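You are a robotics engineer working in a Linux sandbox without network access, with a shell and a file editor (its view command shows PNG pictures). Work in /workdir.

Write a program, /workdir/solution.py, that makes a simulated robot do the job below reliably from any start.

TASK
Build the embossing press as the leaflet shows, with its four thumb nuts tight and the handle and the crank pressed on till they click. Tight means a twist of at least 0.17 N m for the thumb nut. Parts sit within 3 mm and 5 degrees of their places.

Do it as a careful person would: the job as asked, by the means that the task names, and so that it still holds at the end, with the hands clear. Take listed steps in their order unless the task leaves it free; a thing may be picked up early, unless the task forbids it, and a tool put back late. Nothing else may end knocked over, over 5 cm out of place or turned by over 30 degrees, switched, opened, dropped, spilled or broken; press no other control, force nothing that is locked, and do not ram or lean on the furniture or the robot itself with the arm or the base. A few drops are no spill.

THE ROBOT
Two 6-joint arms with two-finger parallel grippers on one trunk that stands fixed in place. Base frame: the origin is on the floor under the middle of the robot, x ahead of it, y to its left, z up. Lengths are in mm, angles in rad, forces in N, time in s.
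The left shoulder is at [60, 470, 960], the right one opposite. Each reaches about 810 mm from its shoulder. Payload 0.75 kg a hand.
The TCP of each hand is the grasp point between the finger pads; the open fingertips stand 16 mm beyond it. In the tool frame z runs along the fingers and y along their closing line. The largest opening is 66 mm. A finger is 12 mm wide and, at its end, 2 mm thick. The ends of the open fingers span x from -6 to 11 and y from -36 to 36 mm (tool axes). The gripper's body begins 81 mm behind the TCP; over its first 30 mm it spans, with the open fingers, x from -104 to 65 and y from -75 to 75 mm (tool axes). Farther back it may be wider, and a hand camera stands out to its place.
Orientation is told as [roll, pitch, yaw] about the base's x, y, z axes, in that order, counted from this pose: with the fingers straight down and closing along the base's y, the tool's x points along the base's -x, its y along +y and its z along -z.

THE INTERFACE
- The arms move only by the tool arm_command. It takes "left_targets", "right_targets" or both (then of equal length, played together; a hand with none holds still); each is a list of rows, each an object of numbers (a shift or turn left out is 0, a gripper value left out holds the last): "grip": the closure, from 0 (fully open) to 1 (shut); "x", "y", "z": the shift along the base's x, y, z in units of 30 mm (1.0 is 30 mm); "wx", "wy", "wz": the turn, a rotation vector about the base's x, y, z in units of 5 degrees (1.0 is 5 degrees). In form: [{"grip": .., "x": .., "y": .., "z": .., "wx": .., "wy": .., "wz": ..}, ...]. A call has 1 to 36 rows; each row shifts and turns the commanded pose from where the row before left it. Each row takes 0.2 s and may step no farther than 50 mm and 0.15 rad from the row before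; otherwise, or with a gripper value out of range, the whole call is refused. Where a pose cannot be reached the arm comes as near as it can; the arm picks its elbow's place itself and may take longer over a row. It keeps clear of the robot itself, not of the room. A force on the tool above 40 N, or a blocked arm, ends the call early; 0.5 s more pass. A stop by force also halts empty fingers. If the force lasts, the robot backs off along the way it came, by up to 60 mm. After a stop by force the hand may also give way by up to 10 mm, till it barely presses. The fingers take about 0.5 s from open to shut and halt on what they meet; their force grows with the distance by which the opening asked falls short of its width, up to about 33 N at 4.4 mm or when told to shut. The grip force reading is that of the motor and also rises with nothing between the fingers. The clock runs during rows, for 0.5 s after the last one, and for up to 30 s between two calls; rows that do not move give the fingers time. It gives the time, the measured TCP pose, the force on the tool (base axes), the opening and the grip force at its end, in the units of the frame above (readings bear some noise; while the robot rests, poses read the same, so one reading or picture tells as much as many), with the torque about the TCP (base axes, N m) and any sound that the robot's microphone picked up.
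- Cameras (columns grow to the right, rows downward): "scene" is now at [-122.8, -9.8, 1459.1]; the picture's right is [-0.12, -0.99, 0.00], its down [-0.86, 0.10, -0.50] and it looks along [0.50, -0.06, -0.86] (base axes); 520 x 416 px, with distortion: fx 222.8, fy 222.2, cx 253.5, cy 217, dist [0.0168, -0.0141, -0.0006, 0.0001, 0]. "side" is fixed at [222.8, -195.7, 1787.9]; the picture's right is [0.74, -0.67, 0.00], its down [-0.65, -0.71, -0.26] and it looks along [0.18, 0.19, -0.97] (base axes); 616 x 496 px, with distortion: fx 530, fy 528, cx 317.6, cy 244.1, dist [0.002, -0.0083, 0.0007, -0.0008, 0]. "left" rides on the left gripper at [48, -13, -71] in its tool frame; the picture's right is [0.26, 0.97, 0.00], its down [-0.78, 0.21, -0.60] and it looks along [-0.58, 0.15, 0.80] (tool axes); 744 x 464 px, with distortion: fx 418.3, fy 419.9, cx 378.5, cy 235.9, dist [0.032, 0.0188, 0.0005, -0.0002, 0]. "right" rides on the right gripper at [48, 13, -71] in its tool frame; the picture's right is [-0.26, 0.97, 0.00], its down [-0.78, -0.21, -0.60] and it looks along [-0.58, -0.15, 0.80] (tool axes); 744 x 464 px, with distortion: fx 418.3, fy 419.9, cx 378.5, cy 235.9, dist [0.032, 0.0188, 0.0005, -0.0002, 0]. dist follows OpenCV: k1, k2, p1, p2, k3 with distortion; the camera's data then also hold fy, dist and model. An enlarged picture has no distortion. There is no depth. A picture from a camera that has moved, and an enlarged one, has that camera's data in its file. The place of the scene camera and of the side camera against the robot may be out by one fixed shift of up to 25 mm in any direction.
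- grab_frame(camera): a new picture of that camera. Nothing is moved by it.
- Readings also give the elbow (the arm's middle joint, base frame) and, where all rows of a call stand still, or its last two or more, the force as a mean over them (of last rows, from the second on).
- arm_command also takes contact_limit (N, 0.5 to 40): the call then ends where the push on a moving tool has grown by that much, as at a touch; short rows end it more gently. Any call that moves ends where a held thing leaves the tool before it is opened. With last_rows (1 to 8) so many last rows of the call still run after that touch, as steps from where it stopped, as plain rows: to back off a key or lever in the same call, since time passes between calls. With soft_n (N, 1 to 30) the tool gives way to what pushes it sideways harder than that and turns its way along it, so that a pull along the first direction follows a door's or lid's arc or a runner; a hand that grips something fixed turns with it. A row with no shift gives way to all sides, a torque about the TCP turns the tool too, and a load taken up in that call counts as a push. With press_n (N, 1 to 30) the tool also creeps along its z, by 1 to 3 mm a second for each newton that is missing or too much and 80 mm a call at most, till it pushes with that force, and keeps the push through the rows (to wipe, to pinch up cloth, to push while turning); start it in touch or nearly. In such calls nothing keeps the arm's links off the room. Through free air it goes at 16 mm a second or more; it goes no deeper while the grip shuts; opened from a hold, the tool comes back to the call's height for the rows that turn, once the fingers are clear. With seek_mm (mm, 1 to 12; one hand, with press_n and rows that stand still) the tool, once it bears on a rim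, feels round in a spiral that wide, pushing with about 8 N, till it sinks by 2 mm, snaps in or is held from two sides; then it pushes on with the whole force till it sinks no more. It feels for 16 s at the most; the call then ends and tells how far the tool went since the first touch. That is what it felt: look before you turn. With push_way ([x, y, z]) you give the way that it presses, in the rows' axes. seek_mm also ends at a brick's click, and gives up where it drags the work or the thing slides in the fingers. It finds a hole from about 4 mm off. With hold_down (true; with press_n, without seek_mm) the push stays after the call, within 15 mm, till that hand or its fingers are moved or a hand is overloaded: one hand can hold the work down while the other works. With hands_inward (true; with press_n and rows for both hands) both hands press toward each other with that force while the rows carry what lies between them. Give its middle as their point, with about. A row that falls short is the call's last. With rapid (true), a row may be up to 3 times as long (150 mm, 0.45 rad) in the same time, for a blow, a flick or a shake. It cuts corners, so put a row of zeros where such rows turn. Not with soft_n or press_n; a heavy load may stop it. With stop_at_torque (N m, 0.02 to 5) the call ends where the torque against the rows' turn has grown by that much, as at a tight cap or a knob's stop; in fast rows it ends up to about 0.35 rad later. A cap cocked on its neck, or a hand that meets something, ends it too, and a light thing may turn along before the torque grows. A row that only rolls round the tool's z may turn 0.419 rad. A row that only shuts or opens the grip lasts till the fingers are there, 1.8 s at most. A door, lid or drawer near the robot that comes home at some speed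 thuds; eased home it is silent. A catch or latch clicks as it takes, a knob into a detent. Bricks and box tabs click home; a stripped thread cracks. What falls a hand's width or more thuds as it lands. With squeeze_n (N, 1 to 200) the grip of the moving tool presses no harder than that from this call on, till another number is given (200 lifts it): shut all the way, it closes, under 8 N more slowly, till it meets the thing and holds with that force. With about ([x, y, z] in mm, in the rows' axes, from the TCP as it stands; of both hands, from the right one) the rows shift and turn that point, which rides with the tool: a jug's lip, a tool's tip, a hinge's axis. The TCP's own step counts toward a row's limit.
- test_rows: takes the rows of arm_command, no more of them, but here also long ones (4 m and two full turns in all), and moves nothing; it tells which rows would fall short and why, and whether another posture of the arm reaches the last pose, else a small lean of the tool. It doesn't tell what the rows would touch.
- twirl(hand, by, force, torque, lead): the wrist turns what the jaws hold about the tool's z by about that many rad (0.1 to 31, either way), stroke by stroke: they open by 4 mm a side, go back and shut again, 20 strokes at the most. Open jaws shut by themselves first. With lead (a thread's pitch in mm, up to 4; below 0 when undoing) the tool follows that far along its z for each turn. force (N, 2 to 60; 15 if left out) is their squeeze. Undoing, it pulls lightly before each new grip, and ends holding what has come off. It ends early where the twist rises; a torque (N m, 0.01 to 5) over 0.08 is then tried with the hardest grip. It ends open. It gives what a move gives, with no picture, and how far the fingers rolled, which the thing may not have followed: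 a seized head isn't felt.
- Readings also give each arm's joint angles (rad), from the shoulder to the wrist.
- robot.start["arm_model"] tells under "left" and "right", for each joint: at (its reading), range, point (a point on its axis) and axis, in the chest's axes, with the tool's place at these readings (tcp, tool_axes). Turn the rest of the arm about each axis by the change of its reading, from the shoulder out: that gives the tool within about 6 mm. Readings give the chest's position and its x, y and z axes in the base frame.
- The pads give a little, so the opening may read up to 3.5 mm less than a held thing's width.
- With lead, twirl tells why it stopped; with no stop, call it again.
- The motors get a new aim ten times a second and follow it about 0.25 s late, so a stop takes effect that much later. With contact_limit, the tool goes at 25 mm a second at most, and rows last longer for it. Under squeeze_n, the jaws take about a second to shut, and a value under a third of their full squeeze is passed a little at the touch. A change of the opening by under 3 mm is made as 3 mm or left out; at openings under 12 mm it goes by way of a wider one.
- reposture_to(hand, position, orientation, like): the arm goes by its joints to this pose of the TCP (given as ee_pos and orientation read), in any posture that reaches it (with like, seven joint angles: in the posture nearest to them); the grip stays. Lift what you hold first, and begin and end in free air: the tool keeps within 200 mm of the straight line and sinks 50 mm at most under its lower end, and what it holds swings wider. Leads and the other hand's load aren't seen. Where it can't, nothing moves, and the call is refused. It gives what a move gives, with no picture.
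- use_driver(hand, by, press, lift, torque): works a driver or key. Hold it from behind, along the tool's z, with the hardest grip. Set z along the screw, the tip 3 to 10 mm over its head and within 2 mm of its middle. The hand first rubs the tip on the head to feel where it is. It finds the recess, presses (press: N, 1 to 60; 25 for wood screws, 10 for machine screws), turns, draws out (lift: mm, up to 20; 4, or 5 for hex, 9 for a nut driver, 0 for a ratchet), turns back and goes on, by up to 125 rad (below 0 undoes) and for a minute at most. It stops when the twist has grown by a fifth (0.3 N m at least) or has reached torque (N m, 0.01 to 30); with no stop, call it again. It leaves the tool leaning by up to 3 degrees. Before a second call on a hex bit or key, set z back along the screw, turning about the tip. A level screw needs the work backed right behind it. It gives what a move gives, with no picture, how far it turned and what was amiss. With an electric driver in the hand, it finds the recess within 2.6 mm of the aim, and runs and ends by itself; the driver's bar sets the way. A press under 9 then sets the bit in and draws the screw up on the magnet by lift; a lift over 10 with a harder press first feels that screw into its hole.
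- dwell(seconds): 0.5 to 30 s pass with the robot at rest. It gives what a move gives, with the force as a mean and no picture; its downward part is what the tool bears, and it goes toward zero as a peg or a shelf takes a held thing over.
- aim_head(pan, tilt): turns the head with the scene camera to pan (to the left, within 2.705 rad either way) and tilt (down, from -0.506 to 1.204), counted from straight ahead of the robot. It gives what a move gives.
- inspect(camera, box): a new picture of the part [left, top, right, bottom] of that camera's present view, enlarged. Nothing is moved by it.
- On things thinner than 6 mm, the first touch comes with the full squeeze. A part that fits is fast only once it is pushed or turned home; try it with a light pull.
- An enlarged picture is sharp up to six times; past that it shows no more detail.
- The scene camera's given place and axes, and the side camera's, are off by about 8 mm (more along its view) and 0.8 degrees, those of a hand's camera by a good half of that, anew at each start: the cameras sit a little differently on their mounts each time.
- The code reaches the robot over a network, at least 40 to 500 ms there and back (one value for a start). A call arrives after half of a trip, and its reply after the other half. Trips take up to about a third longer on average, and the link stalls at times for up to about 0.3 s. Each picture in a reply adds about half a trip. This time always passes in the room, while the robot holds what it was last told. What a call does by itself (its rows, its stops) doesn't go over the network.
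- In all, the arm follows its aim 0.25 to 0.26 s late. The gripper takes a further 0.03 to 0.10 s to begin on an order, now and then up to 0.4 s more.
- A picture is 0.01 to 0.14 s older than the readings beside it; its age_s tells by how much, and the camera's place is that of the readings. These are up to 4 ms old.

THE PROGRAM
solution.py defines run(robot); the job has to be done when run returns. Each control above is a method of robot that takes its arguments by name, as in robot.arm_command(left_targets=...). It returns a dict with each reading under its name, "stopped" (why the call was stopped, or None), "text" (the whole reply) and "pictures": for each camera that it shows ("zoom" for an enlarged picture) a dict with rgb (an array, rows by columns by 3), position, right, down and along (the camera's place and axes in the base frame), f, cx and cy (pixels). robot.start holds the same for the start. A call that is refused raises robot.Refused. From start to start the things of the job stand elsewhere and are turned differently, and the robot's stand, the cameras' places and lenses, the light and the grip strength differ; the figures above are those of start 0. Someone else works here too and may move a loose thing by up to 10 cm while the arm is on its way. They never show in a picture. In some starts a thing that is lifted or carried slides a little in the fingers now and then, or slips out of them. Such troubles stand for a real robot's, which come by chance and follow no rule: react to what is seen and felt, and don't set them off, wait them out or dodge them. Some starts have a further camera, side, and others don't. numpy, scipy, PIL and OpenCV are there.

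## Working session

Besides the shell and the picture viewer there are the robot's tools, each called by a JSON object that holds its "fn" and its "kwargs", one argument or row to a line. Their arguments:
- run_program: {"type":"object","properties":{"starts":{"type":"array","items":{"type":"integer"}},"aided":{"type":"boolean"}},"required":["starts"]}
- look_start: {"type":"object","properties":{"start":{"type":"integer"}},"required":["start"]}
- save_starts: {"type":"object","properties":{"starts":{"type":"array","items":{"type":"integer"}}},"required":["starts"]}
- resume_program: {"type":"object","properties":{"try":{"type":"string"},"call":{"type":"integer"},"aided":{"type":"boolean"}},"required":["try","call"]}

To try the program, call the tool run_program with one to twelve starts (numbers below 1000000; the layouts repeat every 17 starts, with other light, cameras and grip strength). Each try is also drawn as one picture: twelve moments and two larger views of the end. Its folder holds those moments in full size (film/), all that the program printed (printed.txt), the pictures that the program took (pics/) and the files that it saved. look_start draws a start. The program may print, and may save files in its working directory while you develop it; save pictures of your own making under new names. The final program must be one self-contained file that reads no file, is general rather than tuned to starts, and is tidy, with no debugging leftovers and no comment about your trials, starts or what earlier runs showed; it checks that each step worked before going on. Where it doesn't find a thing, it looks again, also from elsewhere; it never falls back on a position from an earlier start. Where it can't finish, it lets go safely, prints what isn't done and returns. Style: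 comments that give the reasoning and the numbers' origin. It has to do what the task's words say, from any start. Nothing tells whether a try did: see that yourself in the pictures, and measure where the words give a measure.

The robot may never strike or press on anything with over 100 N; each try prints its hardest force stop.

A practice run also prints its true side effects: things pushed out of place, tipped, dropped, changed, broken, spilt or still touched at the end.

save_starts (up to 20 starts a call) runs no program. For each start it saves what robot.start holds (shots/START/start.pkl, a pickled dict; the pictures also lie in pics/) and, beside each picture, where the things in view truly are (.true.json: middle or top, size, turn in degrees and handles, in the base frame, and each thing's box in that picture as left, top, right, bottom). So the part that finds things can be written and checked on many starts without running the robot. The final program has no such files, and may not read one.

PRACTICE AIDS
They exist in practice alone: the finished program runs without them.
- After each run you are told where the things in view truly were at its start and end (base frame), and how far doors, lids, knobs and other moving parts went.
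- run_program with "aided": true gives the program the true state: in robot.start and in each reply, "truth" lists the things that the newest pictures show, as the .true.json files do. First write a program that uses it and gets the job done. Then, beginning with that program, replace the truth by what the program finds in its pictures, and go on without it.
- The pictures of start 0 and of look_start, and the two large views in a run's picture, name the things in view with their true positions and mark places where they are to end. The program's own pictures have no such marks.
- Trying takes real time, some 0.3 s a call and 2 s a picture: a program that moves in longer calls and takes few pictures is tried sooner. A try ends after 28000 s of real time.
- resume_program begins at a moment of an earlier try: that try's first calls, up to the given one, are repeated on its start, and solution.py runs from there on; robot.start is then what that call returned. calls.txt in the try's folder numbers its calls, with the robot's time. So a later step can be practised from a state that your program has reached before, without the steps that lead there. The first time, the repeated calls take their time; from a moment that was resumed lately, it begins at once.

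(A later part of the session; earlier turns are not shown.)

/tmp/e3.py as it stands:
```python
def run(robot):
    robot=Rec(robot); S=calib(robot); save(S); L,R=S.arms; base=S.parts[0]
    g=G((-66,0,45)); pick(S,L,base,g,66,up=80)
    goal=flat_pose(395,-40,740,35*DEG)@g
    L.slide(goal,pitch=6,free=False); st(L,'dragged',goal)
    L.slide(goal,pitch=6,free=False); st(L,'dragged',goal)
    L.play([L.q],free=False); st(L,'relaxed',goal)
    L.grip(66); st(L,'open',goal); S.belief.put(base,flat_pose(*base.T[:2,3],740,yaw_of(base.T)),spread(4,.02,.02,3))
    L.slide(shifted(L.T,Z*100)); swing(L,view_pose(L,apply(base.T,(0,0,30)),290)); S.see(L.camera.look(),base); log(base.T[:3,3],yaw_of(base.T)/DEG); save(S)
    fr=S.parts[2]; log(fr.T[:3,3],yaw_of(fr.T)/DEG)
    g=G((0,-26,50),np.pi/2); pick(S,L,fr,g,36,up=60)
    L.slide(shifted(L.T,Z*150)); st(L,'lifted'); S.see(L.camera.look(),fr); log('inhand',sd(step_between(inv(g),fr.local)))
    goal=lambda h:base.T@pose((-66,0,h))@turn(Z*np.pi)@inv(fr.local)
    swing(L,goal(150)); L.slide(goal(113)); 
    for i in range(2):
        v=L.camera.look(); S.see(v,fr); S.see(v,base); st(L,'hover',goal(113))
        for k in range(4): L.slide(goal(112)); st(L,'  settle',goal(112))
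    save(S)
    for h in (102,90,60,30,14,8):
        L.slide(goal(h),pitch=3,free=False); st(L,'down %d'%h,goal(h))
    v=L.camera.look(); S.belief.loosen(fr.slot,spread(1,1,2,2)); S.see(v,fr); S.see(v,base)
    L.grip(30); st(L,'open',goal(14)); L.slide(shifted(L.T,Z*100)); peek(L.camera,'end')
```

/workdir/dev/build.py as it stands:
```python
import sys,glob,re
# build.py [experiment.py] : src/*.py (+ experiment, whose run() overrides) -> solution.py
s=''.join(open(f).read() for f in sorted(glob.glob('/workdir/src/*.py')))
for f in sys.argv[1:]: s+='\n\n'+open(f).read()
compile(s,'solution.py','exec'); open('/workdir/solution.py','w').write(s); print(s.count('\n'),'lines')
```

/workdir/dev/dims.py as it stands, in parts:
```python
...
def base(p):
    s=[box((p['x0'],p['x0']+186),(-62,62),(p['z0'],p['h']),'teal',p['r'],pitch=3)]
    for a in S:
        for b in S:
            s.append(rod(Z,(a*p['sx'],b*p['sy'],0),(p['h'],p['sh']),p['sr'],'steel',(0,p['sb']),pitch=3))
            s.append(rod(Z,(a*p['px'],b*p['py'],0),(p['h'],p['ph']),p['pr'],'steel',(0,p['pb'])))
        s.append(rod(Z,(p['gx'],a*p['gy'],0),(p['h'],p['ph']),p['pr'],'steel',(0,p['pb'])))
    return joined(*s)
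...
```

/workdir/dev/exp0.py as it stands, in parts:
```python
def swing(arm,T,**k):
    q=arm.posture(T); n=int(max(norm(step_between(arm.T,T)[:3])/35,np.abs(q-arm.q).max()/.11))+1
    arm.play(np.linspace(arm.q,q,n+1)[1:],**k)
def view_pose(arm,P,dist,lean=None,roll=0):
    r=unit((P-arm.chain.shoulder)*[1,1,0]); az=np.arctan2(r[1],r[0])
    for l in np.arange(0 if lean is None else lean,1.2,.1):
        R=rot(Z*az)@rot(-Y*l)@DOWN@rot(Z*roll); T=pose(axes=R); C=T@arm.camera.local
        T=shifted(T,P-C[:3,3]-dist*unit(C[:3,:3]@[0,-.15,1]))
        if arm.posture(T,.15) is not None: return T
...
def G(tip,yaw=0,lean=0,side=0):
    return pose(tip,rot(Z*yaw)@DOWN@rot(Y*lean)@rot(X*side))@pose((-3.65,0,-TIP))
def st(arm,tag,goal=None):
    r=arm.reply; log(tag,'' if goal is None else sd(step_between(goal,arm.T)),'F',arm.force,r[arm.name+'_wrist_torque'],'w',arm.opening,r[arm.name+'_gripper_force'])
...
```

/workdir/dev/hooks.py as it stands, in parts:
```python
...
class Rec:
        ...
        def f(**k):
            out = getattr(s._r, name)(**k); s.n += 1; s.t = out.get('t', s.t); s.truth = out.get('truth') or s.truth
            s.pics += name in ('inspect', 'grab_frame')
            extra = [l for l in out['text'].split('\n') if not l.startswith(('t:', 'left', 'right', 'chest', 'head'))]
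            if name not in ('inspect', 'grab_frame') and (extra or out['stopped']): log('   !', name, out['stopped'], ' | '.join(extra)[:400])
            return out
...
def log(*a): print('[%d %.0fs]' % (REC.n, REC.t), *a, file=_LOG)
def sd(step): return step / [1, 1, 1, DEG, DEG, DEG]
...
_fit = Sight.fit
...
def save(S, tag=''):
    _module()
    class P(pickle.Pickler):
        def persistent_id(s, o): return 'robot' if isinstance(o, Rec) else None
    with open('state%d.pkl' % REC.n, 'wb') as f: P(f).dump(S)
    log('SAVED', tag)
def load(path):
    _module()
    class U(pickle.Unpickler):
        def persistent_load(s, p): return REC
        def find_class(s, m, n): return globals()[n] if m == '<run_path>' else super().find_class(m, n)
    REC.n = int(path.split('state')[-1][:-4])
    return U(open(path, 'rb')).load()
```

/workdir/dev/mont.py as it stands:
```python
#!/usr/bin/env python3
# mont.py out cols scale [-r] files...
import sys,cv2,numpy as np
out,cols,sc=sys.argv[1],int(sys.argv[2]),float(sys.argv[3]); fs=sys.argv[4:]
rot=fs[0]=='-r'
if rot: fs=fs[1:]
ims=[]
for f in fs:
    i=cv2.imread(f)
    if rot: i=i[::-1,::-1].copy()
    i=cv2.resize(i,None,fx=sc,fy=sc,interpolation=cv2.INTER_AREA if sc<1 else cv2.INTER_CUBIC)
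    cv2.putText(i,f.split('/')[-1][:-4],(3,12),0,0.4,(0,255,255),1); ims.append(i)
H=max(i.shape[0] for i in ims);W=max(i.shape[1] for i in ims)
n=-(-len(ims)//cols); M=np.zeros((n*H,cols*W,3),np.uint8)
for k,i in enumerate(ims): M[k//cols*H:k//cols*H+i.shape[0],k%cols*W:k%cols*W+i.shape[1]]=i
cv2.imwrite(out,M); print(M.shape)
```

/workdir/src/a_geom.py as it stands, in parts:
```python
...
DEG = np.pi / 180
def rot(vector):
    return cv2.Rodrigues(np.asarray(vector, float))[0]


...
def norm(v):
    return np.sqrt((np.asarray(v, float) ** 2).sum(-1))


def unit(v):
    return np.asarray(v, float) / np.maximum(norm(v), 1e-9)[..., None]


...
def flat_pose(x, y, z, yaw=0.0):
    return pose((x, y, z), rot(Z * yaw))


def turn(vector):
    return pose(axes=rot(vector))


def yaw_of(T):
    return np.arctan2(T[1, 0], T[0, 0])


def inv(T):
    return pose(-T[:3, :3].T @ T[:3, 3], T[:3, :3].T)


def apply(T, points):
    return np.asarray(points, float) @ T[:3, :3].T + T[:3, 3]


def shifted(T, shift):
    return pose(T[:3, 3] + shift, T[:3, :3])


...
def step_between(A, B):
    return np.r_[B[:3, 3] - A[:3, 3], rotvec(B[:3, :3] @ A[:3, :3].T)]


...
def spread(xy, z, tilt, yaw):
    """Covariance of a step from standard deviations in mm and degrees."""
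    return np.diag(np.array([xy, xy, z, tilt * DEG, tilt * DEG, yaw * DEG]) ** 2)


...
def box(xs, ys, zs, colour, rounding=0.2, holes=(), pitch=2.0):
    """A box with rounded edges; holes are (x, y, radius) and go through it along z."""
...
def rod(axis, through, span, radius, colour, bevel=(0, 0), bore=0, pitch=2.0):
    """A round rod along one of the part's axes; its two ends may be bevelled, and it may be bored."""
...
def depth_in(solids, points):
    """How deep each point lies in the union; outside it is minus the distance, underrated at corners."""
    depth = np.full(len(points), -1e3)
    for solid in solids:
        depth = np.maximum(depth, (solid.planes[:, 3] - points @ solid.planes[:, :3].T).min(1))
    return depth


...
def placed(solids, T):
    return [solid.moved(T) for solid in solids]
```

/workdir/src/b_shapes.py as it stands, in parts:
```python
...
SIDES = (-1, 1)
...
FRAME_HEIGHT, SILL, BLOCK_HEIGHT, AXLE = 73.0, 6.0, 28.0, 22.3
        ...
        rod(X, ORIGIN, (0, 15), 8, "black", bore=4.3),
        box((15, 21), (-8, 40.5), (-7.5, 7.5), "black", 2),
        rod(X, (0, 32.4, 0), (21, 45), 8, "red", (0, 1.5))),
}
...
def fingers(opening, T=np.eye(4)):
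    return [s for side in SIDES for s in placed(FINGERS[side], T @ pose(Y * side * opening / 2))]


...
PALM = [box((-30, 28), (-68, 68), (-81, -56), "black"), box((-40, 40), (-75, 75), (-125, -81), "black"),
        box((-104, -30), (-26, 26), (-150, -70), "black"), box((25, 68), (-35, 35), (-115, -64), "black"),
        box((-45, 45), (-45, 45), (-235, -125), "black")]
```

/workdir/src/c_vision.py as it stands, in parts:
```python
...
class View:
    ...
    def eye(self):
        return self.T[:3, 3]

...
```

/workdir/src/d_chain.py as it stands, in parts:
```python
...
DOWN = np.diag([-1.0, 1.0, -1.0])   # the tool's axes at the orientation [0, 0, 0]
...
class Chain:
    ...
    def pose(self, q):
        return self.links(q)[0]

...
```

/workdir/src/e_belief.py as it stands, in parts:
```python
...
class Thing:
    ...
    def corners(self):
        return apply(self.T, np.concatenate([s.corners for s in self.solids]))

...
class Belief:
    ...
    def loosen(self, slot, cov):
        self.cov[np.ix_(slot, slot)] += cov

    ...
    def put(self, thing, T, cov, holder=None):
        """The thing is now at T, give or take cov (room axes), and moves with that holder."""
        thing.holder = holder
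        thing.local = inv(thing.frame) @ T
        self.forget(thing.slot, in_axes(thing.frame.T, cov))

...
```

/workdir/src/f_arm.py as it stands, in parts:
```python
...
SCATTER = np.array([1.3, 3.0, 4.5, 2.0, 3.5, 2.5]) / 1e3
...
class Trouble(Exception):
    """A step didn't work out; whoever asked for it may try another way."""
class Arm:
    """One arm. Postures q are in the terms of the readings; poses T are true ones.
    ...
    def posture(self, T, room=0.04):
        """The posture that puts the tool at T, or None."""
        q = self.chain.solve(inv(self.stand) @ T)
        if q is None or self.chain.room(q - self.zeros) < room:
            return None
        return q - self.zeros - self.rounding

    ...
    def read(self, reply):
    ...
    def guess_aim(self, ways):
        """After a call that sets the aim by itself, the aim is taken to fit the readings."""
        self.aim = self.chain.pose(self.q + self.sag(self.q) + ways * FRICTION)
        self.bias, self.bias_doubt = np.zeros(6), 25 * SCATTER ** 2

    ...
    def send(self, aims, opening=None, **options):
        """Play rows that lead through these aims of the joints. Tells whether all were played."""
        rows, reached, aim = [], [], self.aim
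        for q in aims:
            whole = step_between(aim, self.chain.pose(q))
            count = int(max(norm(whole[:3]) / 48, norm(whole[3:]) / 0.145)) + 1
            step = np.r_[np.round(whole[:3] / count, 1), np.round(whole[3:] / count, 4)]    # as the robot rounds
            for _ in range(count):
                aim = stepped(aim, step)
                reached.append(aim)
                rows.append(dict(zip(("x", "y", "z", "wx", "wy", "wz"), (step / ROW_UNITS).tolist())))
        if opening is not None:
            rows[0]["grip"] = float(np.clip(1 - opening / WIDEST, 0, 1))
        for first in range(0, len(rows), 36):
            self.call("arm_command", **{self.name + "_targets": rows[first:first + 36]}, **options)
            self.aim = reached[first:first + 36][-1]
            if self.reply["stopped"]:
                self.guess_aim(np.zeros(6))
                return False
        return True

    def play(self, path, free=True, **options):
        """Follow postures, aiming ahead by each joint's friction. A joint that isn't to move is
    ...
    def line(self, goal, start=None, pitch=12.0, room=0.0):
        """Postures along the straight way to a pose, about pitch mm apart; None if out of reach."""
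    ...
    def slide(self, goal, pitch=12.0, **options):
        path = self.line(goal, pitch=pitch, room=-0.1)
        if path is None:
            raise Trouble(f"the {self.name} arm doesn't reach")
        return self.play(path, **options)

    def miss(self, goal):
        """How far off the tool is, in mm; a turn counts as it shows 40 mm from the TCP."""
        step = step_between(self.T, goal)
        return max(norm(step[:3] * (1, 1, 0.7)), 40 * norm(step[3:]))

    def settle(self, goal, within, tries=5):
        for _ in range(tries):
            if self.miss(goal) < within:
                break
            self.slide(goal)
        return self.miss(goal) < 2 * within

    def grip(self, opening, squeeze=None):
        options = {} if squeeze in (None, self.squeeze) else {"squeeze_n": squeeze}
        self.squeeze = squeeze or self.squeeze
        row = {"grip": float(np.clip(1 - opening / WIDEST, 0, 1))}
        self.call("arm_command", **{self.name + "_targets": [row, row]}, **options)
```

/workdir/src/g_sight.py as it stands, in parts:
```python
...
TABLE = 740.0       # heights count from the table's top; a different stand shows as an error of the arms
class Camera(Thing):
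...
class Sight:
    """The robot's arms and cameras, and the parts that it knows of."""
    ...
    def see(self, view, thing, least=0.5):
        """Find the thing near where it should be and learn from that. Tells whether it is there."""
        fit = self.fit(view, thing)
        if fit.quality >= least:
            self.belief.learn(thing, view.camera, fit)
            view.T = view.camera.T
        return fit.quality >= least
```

```bash
cd /workdir && tail -n +15 runs/017*/log.txt; python dev/mont.py v/a.png 3 0.7 $(ls runs/017*/o/*|tail -n +11)
```

```text
[24 49s] SAVED 
[27 54s]    fit l base q 0.82 n 517 d [ 0.  -0.1  0.1 -0.1  0.   0. ] sd [1.4 1.4 1.5 0.2 0.2 0.2] 0.1s
[30 59s] at [ 0.8  0.6 -0.3  0.3  0.2  0.2] F [-4.2  7.5  0.2] [-0.13, -0.06, 0.02] w 65.9 0.0
[31 60s] shut [ 0.6  0.3 -0.3  0.3  0.2  0.2] F [-0.9  1.1 -0.1] [0.01, 0.12, 0.0] w 57.3 31.2
(323, 1563, 3)
```

View /workdir/v/a.png

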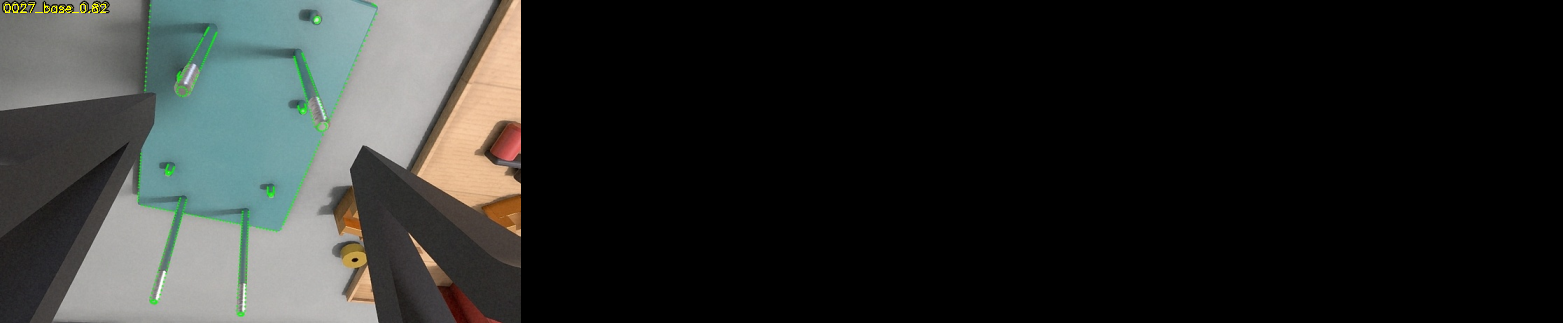

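```bash
cd /workdir && sed -i "s/S=calib(robot); save(S);/S=load('\/workdir\/runs\/017_start5\/state24.pkl');/; s/flat_pose(395,-40,740,35\*DEG)/flat_pose(365,10,740,20*DEG)/" /tmp/e3.py && python dev/build.py dev/hooks.py dev/exp0.py /tmp/e3.py
```

```text
1081 lines
```

{"fn": "resume_program", "kwargs": {
  "try": "017_start5",
  "call": 24
}}

```text
start 5: the program ran to its end; ended at 118 s after 46 calls; force stops 0; side effects: none; picture: runs/018_start5/film.png
truly, at the start (base frame, mm): press base middle [394.0, -17.0, 795.0], turned -8.0 degrees; side frame middle [550.0, 349.0, 782.0], turned -91.0 degrees; side frame middle [549.0, 291.0, 782.0], turned -91.0 degrees; bronze bearing block middle [464.0, 352.0, 760.0], turned -91.0 degrees; bronze bearing block middle [462.0, 290.0, 760.0], turned -91.0 degrees; bronze bearing block middle [451.0, 225.0, 760.0], turned -146.0 degrees; bronze bearing block middle [465.0, 93.0, 754.0], turned -102.0 degrees; pressure pad middle [394.0, 343.0, 751.0], turned -162.0 degrees; pressure pad middle [397.0, 292.0, 751.0], turned -91.0 degrees; plain steel roller middle [579.0, -353.0, 762.0], turned -1.0 degrees; ribbed brass roller middle [523.0, -343.0, 762.0], turned -1.0 degrees; feed plate middle [350.0, -284.0, 766.0], turned -91.0 degrees; feed plate middle [308.0, -407.0, 764.0], turned 57.0 degrees; gear guard middle [547.0, 227.0, 784.0], turned -91.0 degrees; top bridge middle [443.0, -346.0, 759.0], turned -91.0 degrees; thumb nut middle [336.0, 355.0, 753.0], turned -91.0 degrees
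truly, at the end (base frame, mm): press base middle [386.0, -7.0, 795.0], turned -21.0 degrees; side frame middle [549.0, 349.0, 782.0], turned -91.0 degrees; side frame middle [154.0, -108.0, 54.0], turned -37.0 degrees; bronze bearing block middle [463.0, 352.0, 760.0], turned -91.0 degrees; bronze bearing block middle [462.0, 290.0, 760.0], turned -91.0 degrees; bronze bearing block middle [450.0, 225.0, 760.0], turned -146.0 degrees; bronze bearing block middle [465.0, 93.0, 754.0], turned -102.0 degrees; pressure pad middle [393.0, 343.0, 751.0], turned -162.0 degrees; pressure pad middle [396.0, 292.0, 751.0], turned -91.0 degrees; plain steel roller middle [579.0, -353.0, 762.0], turned -1.0 degrees; ribbed brass roller middle [523.0, -343.0, 762.0], turned -1.0 degrees; feed plate middle [350.0, -284.0, 766.0], turned -91.0 degrees; feed plate middle [308.0, -407.0, 764.0], turned 57.0 degrees; gear guard middle [546.0, 227.0, 784.0], turned -91.0 degrees; top bridge middle [443.0, -346.0, 759.0], turned -91.0 degrees; thumb nut middle [335.0, 356.0, 753.0], turned -91.0 degrees
```

```bash
cd /workdir && cat runs/018*/log.txt; python dev/mont.py v/a.png 3 0.7 $(ls runs/018*/o/*|tail -n +2)
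```

```text
[27 54s]    fit l base q 0.82 n 515 d [-0.2 -0.3  0.2 -0.1  0.  -0. ] sd [1.4 1.3 1.5 0.2 0.2 0.2] 0.1s
[32 61s] at [ 0.2  0.1 -0.7 -0.1 -0.   0.1] F [-3.7  7.3  0.9] [-0.1, -0.02, 0.01] w 65.9 0.0
[33 62s] shut [ 0.2 -0.2 -0.5  0.1  0.1  0.2] F [-0.5  2.9 -0.2] [-0.14, 0.12, -0.03] w 57.3 31.4
[34 66s]    ! arm_command stopped in row 17 (left hand): the held thing left the tool; the commanded pose is now the measured one stopped in row 17 (left hand): the held thing left the tool; the commanded pose is now the measured one
[34 66s] dragged [-1.8 -5.9  2.2 -0.8 -0.3 -1.7] F [ 0.2 -0.3 -0.4] [0.0, 0.04, 0.01] w 0.0 24.1
[35 68s] dragged [-2.6 -4.9  1.5 -0.5 -0.1 -1. ] F [ 4.5 -9.2 -0.8] [0.01, -0.06, -0.05] w 0.0 24.4
[36 68s] relaxed [-2.4 -5.3  1.5 -0.7 -0.1 -1. ] F [ 0.5 -1.6 -0.4] [0.13, 0.05, -0.02] w 0.0 24.1
[37 70s] open [-2.5 -5.3  1.5 -0.7 -0.1 -1. ] F [ 0.  -1.2  0.2] [0.09, 0.08, -0.01] w 65.9 0.0
[40 75s]    fit l base q 0.24 n 568 d [ 9.  -4.2  0.5 -0.1 -0.1  4.9] sd [4.9 4.9 1.5 0.2 0.2 3. ] 0.2s
[40 75s] [363.    2.7 740. ] 18.780689090571382
[40 75s] SAVED 
[40 75s] [549.  291.  745.5] -91.0
[43 81s]    fit l frame q 0.89 n 314 d [-1.4  1.  -3.1  0.   0.1 -0.5] sd [4.5 4.5 2.2 0.3 0.3 2.1] 0.1s
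[45 84s] at [ 0.7 -0.1 -0.5 -0.1 -0.1 -0.1] F [ 1.  -0.3  2.3] [0.08, 0.05, -0.03] w 35.8 0.1
[46 86s] shut [ 0.7 -0.1 -0.6 -0.1 -0.1 -0.1] F [ 0.2 -0.9  2.3] [-0.02, 0.12, 0.05] w 15.4 31.1
[47 89s] lifted  F [-0.2 -0.1 -4.3] [-0.05, -0.07, 0.03] w 15.4 30.6
[48 89s]    fit l frame q 0.94 n 230 d [ 0.9  0.1  0.3  0.  -0.5  0. ] sd [1.5 1.5 1.  2.  2.  2. ] 0.2s
[48 89s] inhand [-0.   0.3 -0.8 -0.2 -0.4 -0.2]
[51 94s]    fit l frame q 0.89 n 231 d [-0.   0.1  0.   0.  -0.  -0. ] sd [0.2 0.2 0.2 0.1 0.1 0.1] 0.1s
[51 94s]    fit l base q 0.28 n 367 d [ 7.3  1.4  0.9 -0.  -0.1 -2.8] sd [4.8 4.7 1.7 0.3 0.2 3. ] 0.1s
[51 94s] hover [ 3.6 -0.3  1.6 -0.3 -0.2 -0. ] F [ 0.9 -0.8  0.5] [0.13, 0.05, 0.02] w 15.4 30.8
[52 95s]   settle [ 1.5  0.1  0.4 -0.1 -0.   0.1] F [ 2.1 -5.7 -0.5] [0.11, 0.06, -0.02] w 15.4 31.2
[53 96s]   settle [ 0.7 -0.2 -1.3 -0.1 -0.   0.2] F [ 0.9 -1.4 -2. ] [-0.07, -0.02, -0.03] w 15.4 31.2
[54 96s]   settle [ 0.8  0.3 -0.2  0.1 -0.   0. ] F [-0.4  2.1 -3.5] [-0.09, -0.01, 0.01] w 15.4 31.2
[55 97s]   settle [ 0.3  0.  -0.1  0.   0.   0. ] F [ 0.4 -1.3 -1.7] [0.02, -0.04, -0.03] w 15.4 30.6
[56 97s]    fit l frame q 0.89 n 230 d [-0.  0.  0.  0. -0. -0.] sd [0.1 0.1 0.1 0.1 0.1 0.1] 0.1s
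[56 97s]    fit l base q 0.29 n 373 d [10.9 -4.6  2.7 -0.3 -0.3  1. ] sd [4.8 4.8 1.7 0.3 0.2 3. ] 0.1s
[56 97s] hover [ 0.3  0.1 -1.1  0.   0.   0. ] F [ 0.4 -1.3 -1.7] [0.02, -0.04, -0.03] w 15.4 30.6
[57 98s]   settle [ 0.7 -0.3  0.1 -0.1  0.1  0. ] F [ 2.1 -4.8 -0.7] [0.16, 0.05, 0.03] w 15.4 31.0
[58 99s]   settle [ 0.6 -0.2 -0.  -0.1  0.1  0. ] F [ 2.6 -6.3 -1.2] [-0.02, 0.0, 0.01] w 15.4 30.8
[59 100s]   settle [ 0.6 -0.2 -0.  -0.1  0.1  0. ] F [ 2.8 -4.9 -0.6] [0.03, 0.02, 0.05] w 15.4 30.7
[60 101s]   settle [ 0.6 -0.2 -0.  -0.1  0.1  0. ] F [ 1.4 -5.2 -1.5] [0.01, 0.01, 0.0] w 15.4 31.7
[60 101s] SAVED 
[61 102s] down 102 [ 1.2 -0.1  1.   0.  -0.1  0. ] F [ 1.6 -1.2  0.6] [0.1, 0.08, -0.02] w 15.4 31.0
[62 104s] down 90 [ 1.5 -0.6  1.4  0.  -0.1  0. ] F [ 0.8 -0.6  0.3] [0.08, 0.11, 0.01] w 15.4 30.9
[63 107s] down 60 [ 1.3 -1.1  1.1  0.  -0.2  0.1] F [ 0.3 -0.7  0.9] [0.1, 0.08, -0.02] w 15.4 30.9
[64 110s] down 30 [ 1.5 -1.2  1.8 -0.  -0.2  0.1] F [ 0.5 -1.5  0.9] [0.13, 0.08, 0.02] w 15.4 30.7
[65 112s] down 14 [ 2.8 -4.3 12.3 -0.8 -0.6  0.2] F [ 0.4  0.8 17.9] [0.29, 0.19, 0.04] w 15.4 31.1
[66 114s] down 8 [ 2.9 -4.6 18.1 -1.3 -0.9  0.4] F [-3.7  4.7 21.7] [0.02, -0.09, 0.1] w 15.4 30.9
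[67 114s]    fit l frame q 0.90 n 204 d [-0.8  1.7 -0.8  1.8  0.8 -0.2] sd [1. 1. 1. 2. 2. 2.] 0.3s
[67 114s]    fit l base q 0.31 n 260 d [ -5.  -16.9   2.2  -0.3  -0.2  -1.5] sd [4.7 4.8 1.7 0.3 0.2 3. ] 0.2s
[68 115s]    ! arm_command None heard: thud
[68 115s] open [ 0.6 -2.2  1.8  1.4  0.4  0.4] F [-3.6  5.4  9.7] [-0.15, -0.32, 0.15] w 30.1 0.0
(1292, 1563, 3)
```

View /workdir/v/a.png

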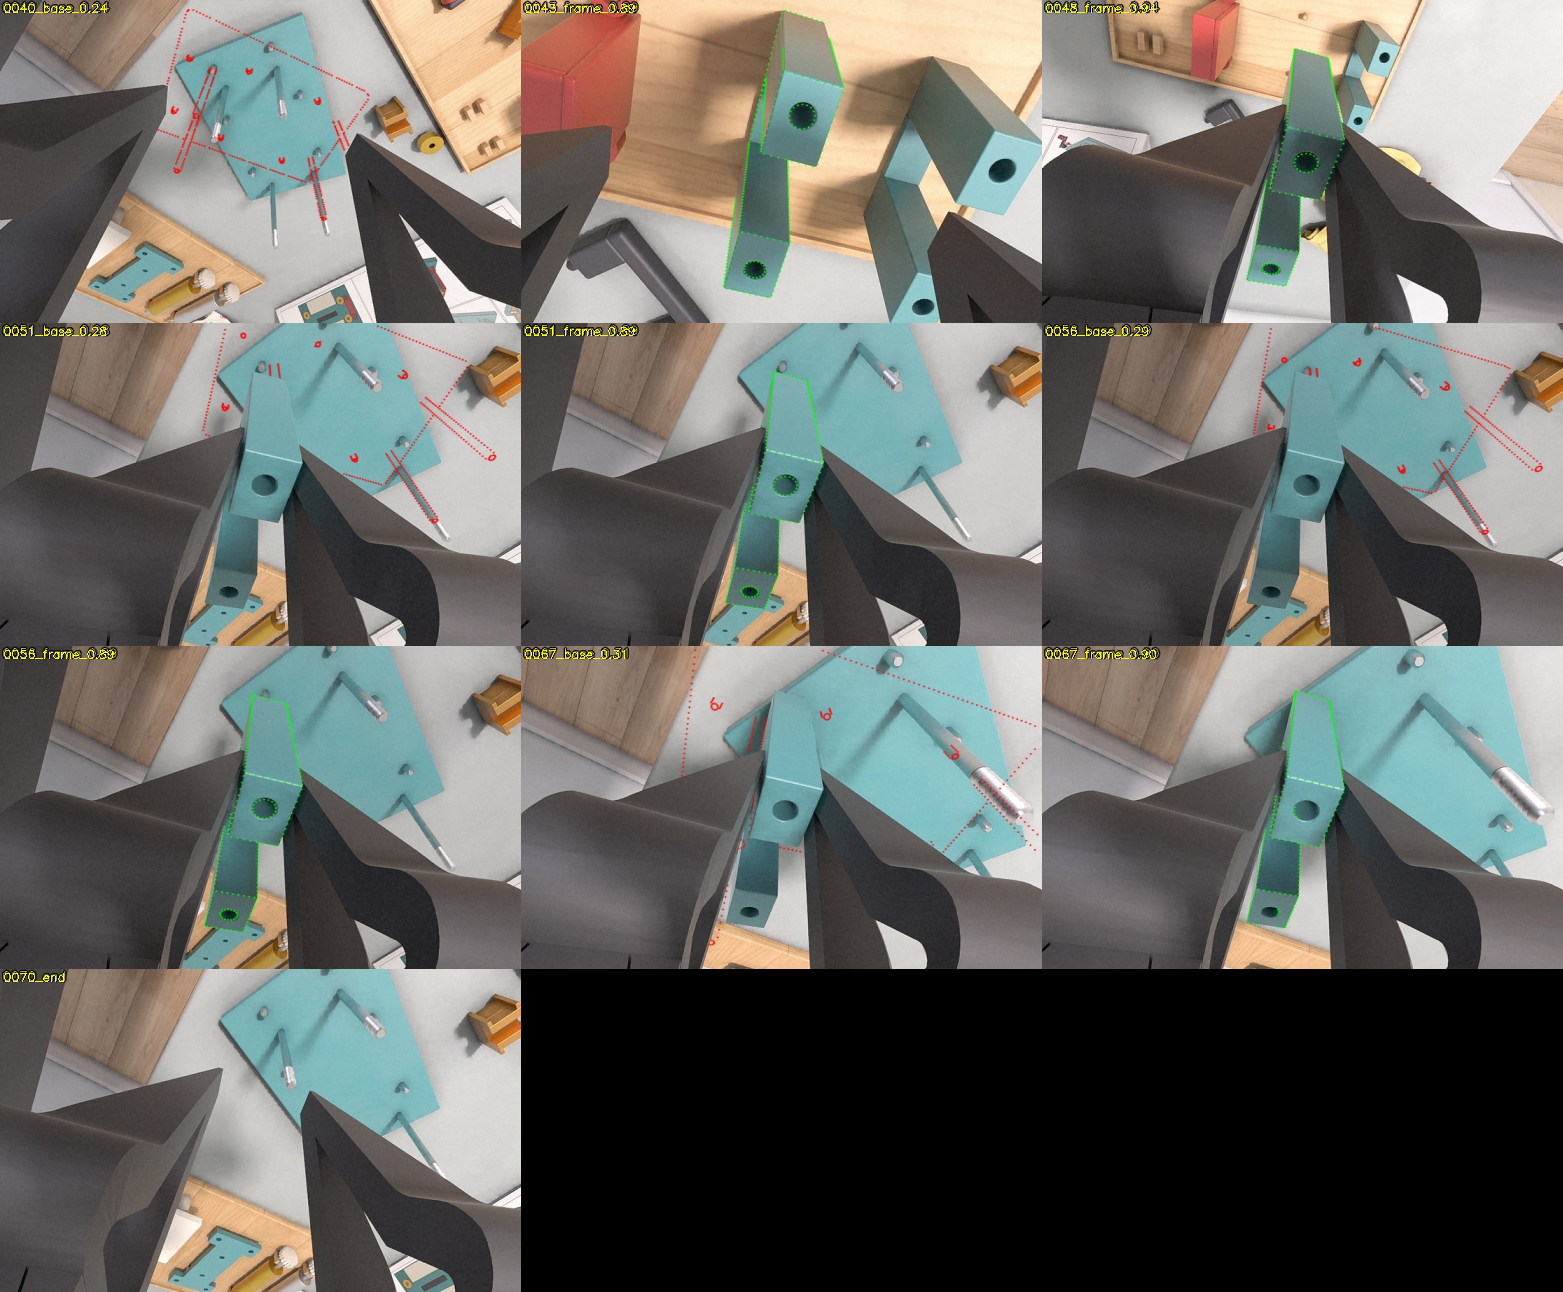

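```bash
cd /workdir
python - <<'E'
import re
p='/workdir/src/f_arm.py'; s=open(p).read()
s=s.replace("""            if self.reply["stopped"]:
                self.guess_aim(np.zeros(6))
                return False""","""            if self.reply["stopped"]:
                self.aim = self.chain.pose(self.q)      # a stop makes the measured pose the aim
                self.bias_doubt += 9 * SCATTER ** 2
                return False""")
open(p,'w').write(s)
p='/workdir/src/b_shapes.py'; s=open(p).read()
s=s.replace("""box((15, 21), (-8, 40.5), (-7.5, 7.5), "black", 2),
        rod(X, (0, 32.4, 0), (21, 45)""","""box((15, 21), (-7.5, 7.5), (-40.5, 8), "black", 2),
        rod(X, (0, 0, -32.4), (21, 45)""")
open(p,'w').write(s)
E
cat > src/h_plan.py <<'E'


# ----------------------------------------------------------------------------------------------
# Planning: where the fingers may take a part, and ways that touch nothing.
# ----------------------------------------------------------------------------------------------

PAD = np.array([3.6, 0.0, 12.0])    # the middle of a fingertip's face, in the tool's axes
STEEPEST = 56 * DEG                 # a hand that leans more than this brings its rail near the table


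class Grasp:
    """The tool's pose in a part's axes: its pads at a point, closing along y when yaw is 0,
    leaning about the closing line, and tipped across it."""

    def __init__(self, point, width, yaw, lean=0.0, tip=0.0, cost=0.0, pad=PAD):
        self.T = pose(point, rot(Z * yaw) @ DOWN @ rot(X * tip) @ rot(Y * lean)) @ pose(-pad)
        self.width, self.cost = width, cost


def pinches(axis, width, points, tips=(0,), cost=0.0):
    """Grasps that close along x or y at any lean; later points are the less good ones."""
    quarter = 0 if axis is Y else np.pi / 2
    return [Grasp(point, width, quarter + half, lean * DEG, tip * DEG, cost + 0.3 * rank)
            for rank, point in enumerate(points) for half in (0, np.pi) for tip in tips
            for lean in np.arange(-180, 180, 7.5)]


def both_ends(axis, width, x, y, heights, cost=0.0):
    return [g for s in SIDES for g in pinches(axis, width, [(s * x, s * y, z) for z in heights], cost=cost)]


def plate_grasps(tip):
    """A feed plate is thin enough to be held from corner to corner of its edges, by a hand that is
    tipped toward one of them; the pads' height is set by the finger that reaches less far."""
    drop = 22 * np.sin(abs(tip))
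    return [Grasp((0, 0, 38), 44 * np.cos(tip) + 8 * np.sin(abs(tip)), half, lean * DEG, tip, pad=PAD - Z * drop)
            for half in (0, np.pi) for lean in np.arange(-30, 31, 10)]


GRASPS = {
    "frame": both_ends(X, 16, 0, 26, [55]) + both_ends(Y, 22.8, 0, 24.6, [60], 1.0),
    "block": pinches(X, 23.2, [(0, 0, z) for z in (11, 14, 16)]) + pinches(Y, 34, [(0, 0, 14)], cost=3),
    "pad": pinches(X, 23.2, [(0, 0, z) for z in (6, 7.5)]),
    "steel roller": pinches(Y, 27, [(0, 0, -4)], range(-30, 31, 10)),
    "brass roller": pinches(Y, 26.4, [(0, 0, -4)], range(-30, 31, 10)),
    "guard": pinches(Y, 41, [(0, 0, 62), (0, 0, 68)]) + both_ends(X, 17, 0, 18, [70], 3.0),
    "feed plate": [g for tip in (0, -30, 30) for g in plate_grasps(tip * DEG)],
    "bridge": pinches(Y, 44, [(0, 0, 3), (0, 0, 5)]),
    "nut": [Grasp((0, 0, 7), 24.4, yaw * DEG, lean * DEG, pad=PAD * (lean != 0, 1, 1))
            for yaw in range(0, 360, 30) for lean in range(-50, 51, 10)],
    "handle": pinches(Y, 12, [(0, 0, 23)]) + both_ends(X, 16, 30, 0, [10]),
    "crank": pinches(Y, 16, [(9, 0, 0)], range(-180, 180, 15)),
}


def cloud(solids, every=1):
    """Points along the solids' edges, each with its radius."""
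    return np.concatenate([s.edges[::every, [0, 1, 2, 12]] for s in solids] + [np.zeros((0, 4))])


def gap(solids, T, points):
    """The least distance (negative: overlap) between solids at pose T and a cloud, up to 30 mm."""
    local, least = apply(inv(T), points[:, :3]), 30.0
    for solid in solids:
        near = norm(local - solid.middle) < solid.reach + 30 + points[:, 3]
        if near.any():
            least = min(least, (-depth_in([solid], local[near]) - points[near, 3]).min())
    return least


class Obstacles:
    def __init__(self, solids, floor=TABLE):
        self.solids, self.floor = solids, floor
        self.points = cloud(solids, 2)
        self.middles = np.array([s.middle for s in solids]).reshape(-1, 3)
        self.reaches = np.array([s.reach for s in solids])

    def clearance(self, movers, T):
        """How near the movers, given in the axes of T, come to anything."""
        points = cloud(movers, 2)
        points[:, :3] = apply(T, points[:, :3])
        low, high = points[:, :3].min(0) - 45, points[:, :3].max(0) + 45
        least = min((points[:, 2] - points[:, 3]).min() - self.floor,
                    gap(movers, T, self.points[((self.points[:, :3] > low) & (self.points[:, :3] < high)).all(1)]))
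        points = points[points[:, 2] < TABLE + 150]         # nothing stands higher than the press
        near = norm(self.middles - T[:3, 3]) < self.reaches + 110
        return min(least, gap(list(itertools.compress(self.solids, near)), np.eye(4), points))


def backed(T, distance):
    return T @ pose(-Z * distance)


def lean_of(T):
    return np.arccos(np.clip(-T[2, 2], -1, 1))


def within_reach(arm, T):
    """The pose, drawn toward the shoulder as far as is needed to reach it."""
    inward = unit((arm.chain.shoulder - backed(T, 200)[:3, 3]) * (1, 1, 0))
    return next((near for d in range(0, 200, 10) if arm.posture(near := shifted(T, inward * d), 0.0) is not None), None)


def sweep(arm, start, end):
    """Postures that go by the joints from one posture to another, at some 170 mm a second."""
    far = norm(arm.chain.pose(end)[:3, 3] - arm.chain.pose(start)[:3, 3])
    return list(np.linspace(start, end, int(max(far / 35, np.abs(end - start).max() / 0.12)) + 2)[1:])


def route(arm, goal, movers, obstacles):
    """A way to the goal: direct if that is free, else rising first and coming down at the end."""
    start = arm.T
    slack = [obstacles.clearance(movers, T) - 2 for T in (start, goal)]
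    low, high = sorted((start[2, 3], goal[2, 3]))
    for height in (low, high + 25, high + 70, high + 120, high + 180):
        over = [T if T[2, 3] >= height else within_reach(arm, shifted(T, Z * (height - T[2, 3]))) for T in (start, goal)]
        if over[0] is None or over[1] is None:
            continue
        up = [arm.q] if over[0] is start else arm.line(over[0], pitch=25)
        top, down = arm.posture(over[1], 0.0), arm.line(goal, over[1], pitch=20)
        if up is None or top is None or down is None:
            continue
        path = up + sweep(arm, up[-1], top) + down
        # A moving arm trails and cuts corners, so it wants 18 mm of room except near the two ends.
        if all(obstacles.clearance(movers, T) > min(18, *(s + 0.15 * norm(T[:3, 3] - end[:3, 3])
                                                          for s, end in zip(slack, (start, goal))))
               for T in map(arm.pose_at, path)):
            return path
    return None
E
cat > /tmp/e3.py <<'E'
def obst(S,*but,floor=TABLE): return Obstacles([s for p in S.parts if p not in but for s in p.body],floor)
def travel(S,arm,goal,**k):
    mv=fingers(max(arm.opening,k.get('opening',0)))+PALM+(placed(arm.held.solids,arm.held.local) if arm.held else [])
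    t=time.process_time(); p=route(arm,goal,mv,obst(S,arm.held)); 
    if p is None: raise Trouble('no route')
    arm.play(p,**k); log('travel',len(p),'%.1fs'%(time.process_time()-t),sd(step_between(goal,arm.T)))
def plan(S,part,goals,entry,short=0,arms=None):
    t=time.process_time(); c=[]
    for arm in arms or S.arms:
        for g in GRASPS[part.kind]:
            P=part.T@g.T
            if lean_of(P)>STEEPEST or arm.posture(P) is None or arm.posture(shifted(P,Z*30)) is None: continue
            for i,goal in enumerate(goals):
                Q=shifted(goal@g.T,Z*short)
                if lean_of(Q)>STEEPEST or arm.posture(Q,.1) is None or arm.posture(shifted(Q,Z*(entry+15)),.1) is None: continue
                c.append((g.cost+3*(lean_of(P)+lean_of(Q)),arm,g,i,P,Q))
    c.sort(key=lambda x:x[0]); o=obst(S,part,floor=part.corners[:,2].min()); o2=obst(S,part); best=None
    for cost,arm,g,i,P,Q in c:
        if best and cost>best[0]: break
        a=o.clearance(fingers(g.width+12)+PALM,P); b=o2.clearance(fingers(g.width+2)+PALM,Q)
        cost+=2*max(0,1.5-a)+2*max(0,1.5-b)
        if not best or cost<best[0]: best=(cost,arm,g,i,a,b)
    log('plan',part.kind,len(c),best[1].name,'cost %.1f clear %.1f %.1f lean %.0f'%(best[0],best[4],best[5],lean_of(part.T@best[2].T)/DEG),best[2].T[:3,3],'%.1fs'%(time.process_time()-t))
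    return best[1:4]
def take(S,arm,part,g):
    travel(S,arm,backed(part.T@g.T,55),opening=66)
    if not S.see(arm.camera.look(part.corners,12),part): raise Trouble('not seen')
    arm.slide(backed(part.T@g.T,35),opening=g.width+14); arm.slide(backed(part.T@g.T,2),pitch=5); arm.settle(part.T@g.T,.9); st(arm,'at',part.T@g.T)
    arm.grip(0,200); st(arm,'shut',part.T@g.T)
    if abs(arm.opening-g.width)>4: raise Trouble('missed')
    S.belief.put(part,part.T,spread(1.2,1,2,2),arm); arm.held=part
    arm.slide(shifted(arm.T,Z*30),pitch=4); st(arm,'lifted')
    S.see(arm.camera.look(part.corners),part); log('inhand',sd(step_between(inv(g.T),part.local)))
def insert(S,arm,part,seat,entry,refs,short=0,tol=.45,up=Z,over=3,let=True):
    goal=lambda h:shifted(seat(),up*h)@inv(part.local)
    def err(h): 
        d=apply(shifted(seat(),up*h),KEY)-apply(part.T,KEY); return norm(d-np.outer(d@up,up)).max()
    KEY=np.array([[0,10,0],[0,-10,0]])
    def look():
        v=arm.camera.look(); S.belief.loosen(part.slot,spread(.2,.2,.3,.3)); S.see(v,part)
        for r in refs: S.see(v,r)
    travel(S,arm,goal(entry+14)); look()
    for n in range(4):
        for k in range(8):
            arm.slide(goal(entry+4))
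            if err(entry+4)<tol and arm.miss(goal(entry+4))<1.2: break
        log('settled',k+1,'%.2f'%err(entry+4)); look(); log('  now %.2f'%err(entry+4))
        if err(entry+4)>tol+.15:
            for k in range(8):
                arm.slide(goal(entry+4))
                if err(entry+4)<tol: break
            log('settled',k+1,'%.2f'%err(entry+4))
        h=max(entry-6,short); arm.slide(goal(h),pitch=2,free=False); st(arm,'probe',goal(h))
        if step_between(goal(h),arm.T)[:3]@up<min(3.5,entry-h-1): break
        arm.slide(goal(entry+6),free=False); look()
    else: raise Trouble('stuck')
    end=short if short else -over
    for h in list(np.arange(h-15,end+6,-20))+[end]:
        arm.slide(goal(h),pitch=3,free=False); st(arm,'down %d'%h,goal(h))
        if step_between(goal(h),arm.T)[:3]@up>9: look(); raise Trouble('jam')
    if not let: return
    release(S,arm,part,refs)
def release(S,arm,part,refs,by=7):
    arm.play([arm.q],free=False); T=part.T; arm.grip(arm.opening+by); st(arm,'open'); arm.held=None
    S.belief.put(part,T,spread(.7,3,1.5,1.5),S.parts[0])
    for r in refs: S.belief.loosen(r.slot,spread(.4,.02,.05,.3))
    arm.slide(backed(arm.T,30),pitch=5,free=False); arm.slide(within_reach(arm,shifted(arm.T,Z*max(10,TABLE+140-arm.T[2,3])))); arm.grip(66)
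    v=arm.camera.look()
    for r in refs+[part]: S.see(v,r); log('     ',r.kind,sd(step_between(np.eye(4),r.local)))
def park(S,arm): travel(S,arm,pose((300,arm.side*400,1080),DOWN))
def fitpart(S,part,seat,entry,refs,halves=(0,np.pi),short=0,**k):
    arm,g,i=plan(S,part,[seat()@turn(Z*a) for a in halves],entry,short)
    for o in S.arms:
        if o is not arm and o.T[2,3]<1060: park(S,o)
    take(S,arm,part,g); insert(S,arm,part,lambda:seat()@turn(Z*halves[i]),entry,refs,short,**k); save(S,part.kind); return arm
def level(T): return flat_pose(*T[:3,3],yaw_of(T))
E
cp /tmp/e3.py dev/exp1.py; cat > /tmp/e3.py <<'E'
def run(robot):
  try:
    robot=Rec(robot); S=load('/workdir/runs/017_start5/state24.pkl'); L,R=S.arms; base=S.parts[0]; P=S.parts
    for stud,pts in (((-66,26,30),[(335,-45),(300,-20)]),):
        g=G(stud,np.pi/2); travel(S,L,shifted(base.T@g,Z*100)); L.slide(base.T@g,opening=24); L.settle(base.T@g,1); L.grip(0); st(L,'shut')
        for p in pts:
            goal=pose((*p,L.T[2,3]),L.T[:3,:3]); L.slide(goal,pitch=5,free=False); st(L,'dragged',goal)
        L.play([L.q],free=False); L.grip(24); at=apply(L.T,(3.6,0,12)); L.slide(shifted(L.T,Z*100)); L.grip(66)
        swing(L,view_pose(L,at+[60,0,0],300)); v=L.camera.look(); best=None
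        for yaw in range(-20,50,12):
            T=flat_pose(*at[:2],740,yaw*DEG)@pose((-stud[0],-stud[1],0)); S.belief.put(base,T,spread(5,.02,.02,4)); f=_fit(S,v,base)
            if not best or f.quality>best[0]: best=(f.quality,level(f.T))
        best[1][2,3]=740; S.belief.put(base,best[1],spread(4,.02,.02,3)); S.see(v,base); log(base.T[:3,3],yaw_of(base.T)/DEG)
    save(S)
    for fr,x in ((P[2],-66),(P[1],66)): fitpart(S,fr,lambda:base.T@pose((x,0,14)),93.3,[base],tol=.6)
    for b,fr in ((P[6],P[2]),(P[5],P[1])): fitpart(S,b,lambda:level(fr.T@pose((0,0,73)))@pose((0,0,SILL-73)),73-SILL,[base,fr])
  except Trouble: log(traceback.format_exc()[-300:])
E
python dev/build.py dev/hooks.py dev/exp[01].py /tmp/e3.py
```

```text
1284 lines
```

{"fn": "resume_program", "kwargs": {
  "try": "017_start5",
  "call": 24
}}

```text
start 5: the program ran to its end; ended at 105 s after 36 calls; force stops 0; side effects: press frame1 is still touched; picture: runs/019_start5/film.png
truly, at the start (base frame, mm): press base middle [394.0, -17.0, 795.0], turned -8.0 degrees; side frame middle [550.0, 349.0, 782.0], turned -91.0 degrees; side frame middle [549.0, 291.0, 782.0], turned -91.0 degrees; bronze bearing block middle [464.0, 352.0, 760.0], turned -91.0 degrees; bronze bearing block middle [462.0, 290.0, 760.0], turned -91.0 degrees; bronze bearing block middle [451.0, 225.0, 760.0], turned -146.0 degrees; bronze bearing block middle [465.0, 93.0, 754.0], turned -102.0 degrees; pressure pad middle [394.0, 343.0, 751.0], turned -162.0 degrees; pressure pad middle [397.0, 292.0, 751.0], turned -91.0 degrees; plain steel roller middle [579.0, -353.0, 762.0], turned -1.0 degrees; ribbed brass roller middle [523.0, -343.0, 762.0], turned -1.0 degrees; feed plate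 middle [350.0, -284.0, 766.0], turned -91.0 degrees; feed plate middle [308.0, -407.0, 764.0], turned 57.0 degrees; gear guard middle [547.0, 227.0, 784.0], turned -91.0 degrees; top bridge middle [443.0, -346.0, 759.0], turned -91.0 degrees; thumb nut middle [336.0, 355.0, 753.0], turned -91.0 degrees
truly, at the end (base frame, mm): press base middle [374.0, -38.0, 795.0], turned 6.0 degrees; side frame middle [550.0, 349.0, 782.0], turned -91.0 degrees; side frame middle [318.0, -44.0, 865.0], turned -174.0 degrees; bronze bearing block middle [464.0, 352.0, 760.0], turned -91.0 degrees; bronze bearing block middle [462.0, 290.0, 760.0], turned -91.0 degrees; bronze bearing block middle [451.0, 225.0, 760.0], turned -146.0 degrees; bronze bearing block middle [465.0, 93.0, 754.0], turned -102.0 degrees; pressure pad middle [394.0, 343.0, 751.0], turned -162.0 degrees; pressure pad middle [396.0, 292.0, 751.0], turned -91.0 degrees; plain steel roller middle [579.0, -353.0, 762.0], turned -1.0 degrees; ribbed brass roller middle [523.0, -343.0, 762.0], turned -1.0 degrees; feed plate middle [350.0, -284.0, 766.0], turned -91.0 degrees; feed plate middle [308.0, -407.0, 764.0], turned 57.0 degrees; gear guard middle [547.0, 227.0, 784.0], turned -91.0 degrees; top bridge middle [443.0, -346.0, 759.0], turned -91.0 degrees; thumb nut middle [336.0, 355.0, 753.0], turned -91.0 degrees
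```

```bash
cd /workdir && cut -c1-130 runs/019*/log.txt | sed 's/ sd .*//'; python dev/mont.py v/a.png 4 0.52 $(ls runs/019*/o/*|tail -n 20)
```

```text
[25 54s] travel 20 0.0s [-0.8  1.1 -1.4 -0.1  0.4 -0.4]
[32 61s] shut  F [-0.7  2.2  0.6] [-0.15, -0.11, -0.03] w 5.4 31.4
[33 65s] dragged [-3.4  2.  -3.   0.7  0.4 -0.1] F [-7.  10.9  0. ] [-0.02, -0.22, 0.0] w 5.4 31.2
[34 67s] dragged [13.9  5.5 -2.9 -0.1 -0.6  1.4] F [  9.1 -10.    0.2] [0.19, 0.01, -0.02] w 5.8 31.4
[40 78s]    fit l base q 0.85 n 594 d [ 0.1 -0.   0.2 -0.1  0.1 -0. ]
[40 78s] [382.  -36.6 740. ] 5.827675601381003
[40 78s] SAVED 
[40 78s] plan frame 103 left cost 0.0 clear 18.1 5.8 lean 0 [  0.  -22.4  67. ] 0.1s
[41 82s] travel 12 0.0s [ 0.8  2.3  1.7 -0.1 -0.4  0.5]
[42 82s]    fit l frame q 0.91 n 222 d [-1.3  0.6 -3.1 -0.   0.  -0.5]
[46 87s] at [ 0.6  0.2  0.4  0.1 -0.2 -0.1] F [-1.4  0.4  1.2] [0.02, 0.09, 0.04] w 30.1 0.1
[47 88s] shut [ 0.6 -0.   0.3 -0.1 -0.2 -0. ] F [ 0.  -0.7  2.6] [0.04, -0.05, -0.01] w 15.4 31.4
[48 90s] lifted  F [ 0.8  0.1 -4.5] [-0.03, -0.07, -0.03] w 15.4 31.3
[49 90s]    fit l frame q 0.92 n 230 d [ 0.4  0.2  0.2  0.1 -0.2  0.1]
[49 90s] inhand [ 0.4  0.3  0.2 -0.1 -0.1 -0.2]
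[50 95s] travel 18 0.0s [-2.9 -0.4  2.9 -0.3 -0.3 -0.7]
[51 95s]    fit l frame q 0.87 n 229 d [ 0.1  0.1  0.1  0.  -0.1 -0.1]
[51 95s]    fit l base q 0.86 n 361 d [-0.4  1.   0.5  0.1  0.  -0.1]
[55 99s] settled 4 0.57
[56 99s]    fit l frame q 0.85 n 228 d [ 0.   0.1  0.   0.  -0.   0. ]
[56 99s]    fit l base q 0.86 n 345 d [0.2 0.1 0.4 0.  0.  0. ]
[56 99s]   now 0.54
[57 101s] probe [ 0.2 -0.7  1.  -0.1 -0.2 -0. ] F [ 2.5 -4.4  0.3] [0.15, 0.01, 0.01] w 15.4 31.0
[58 102s] down 72 [ 0.1 -0.   0.3 -0.2 -0.3 -0. ] F [ 0.3 -0.7 -0.6] [0.13, 0.0, -0.03] w 15.4 30.8
[59 104s] down 52 [ 1.8 -0.5 19.6 -1.3 -0.6  0.1] F [-5.3  9.8 21.5] [0.35, 0.23, -0.03] w 15.4 30.8
[60 104s]    fit l frame q 0.76 n 234 d [-0.5  0.  -0.3  0.3  0.5 -0.2]
[60 104s]    fit l base q 0.84 n 363 d [ 0.4 -0.1  0.1 -0.   0.  -0. ]
[60 104s]              ~~~~~~^^^^^^^^^^^^^^^^^^^^^^^^^^^^^^^^^^^^^^^^^^^^^^^^^^^^^^^^^^^^^^^^^
  File "solution.py", line 1249, in insert
    if step_between(goal(h),arm.T)[:3]@up>9: look(); raise Trouble('jam')
                                                     ^^^^^^^^^^^^^^^^^^^^
<run_path>.Trouble: jam

(720, 1548, 3)
```

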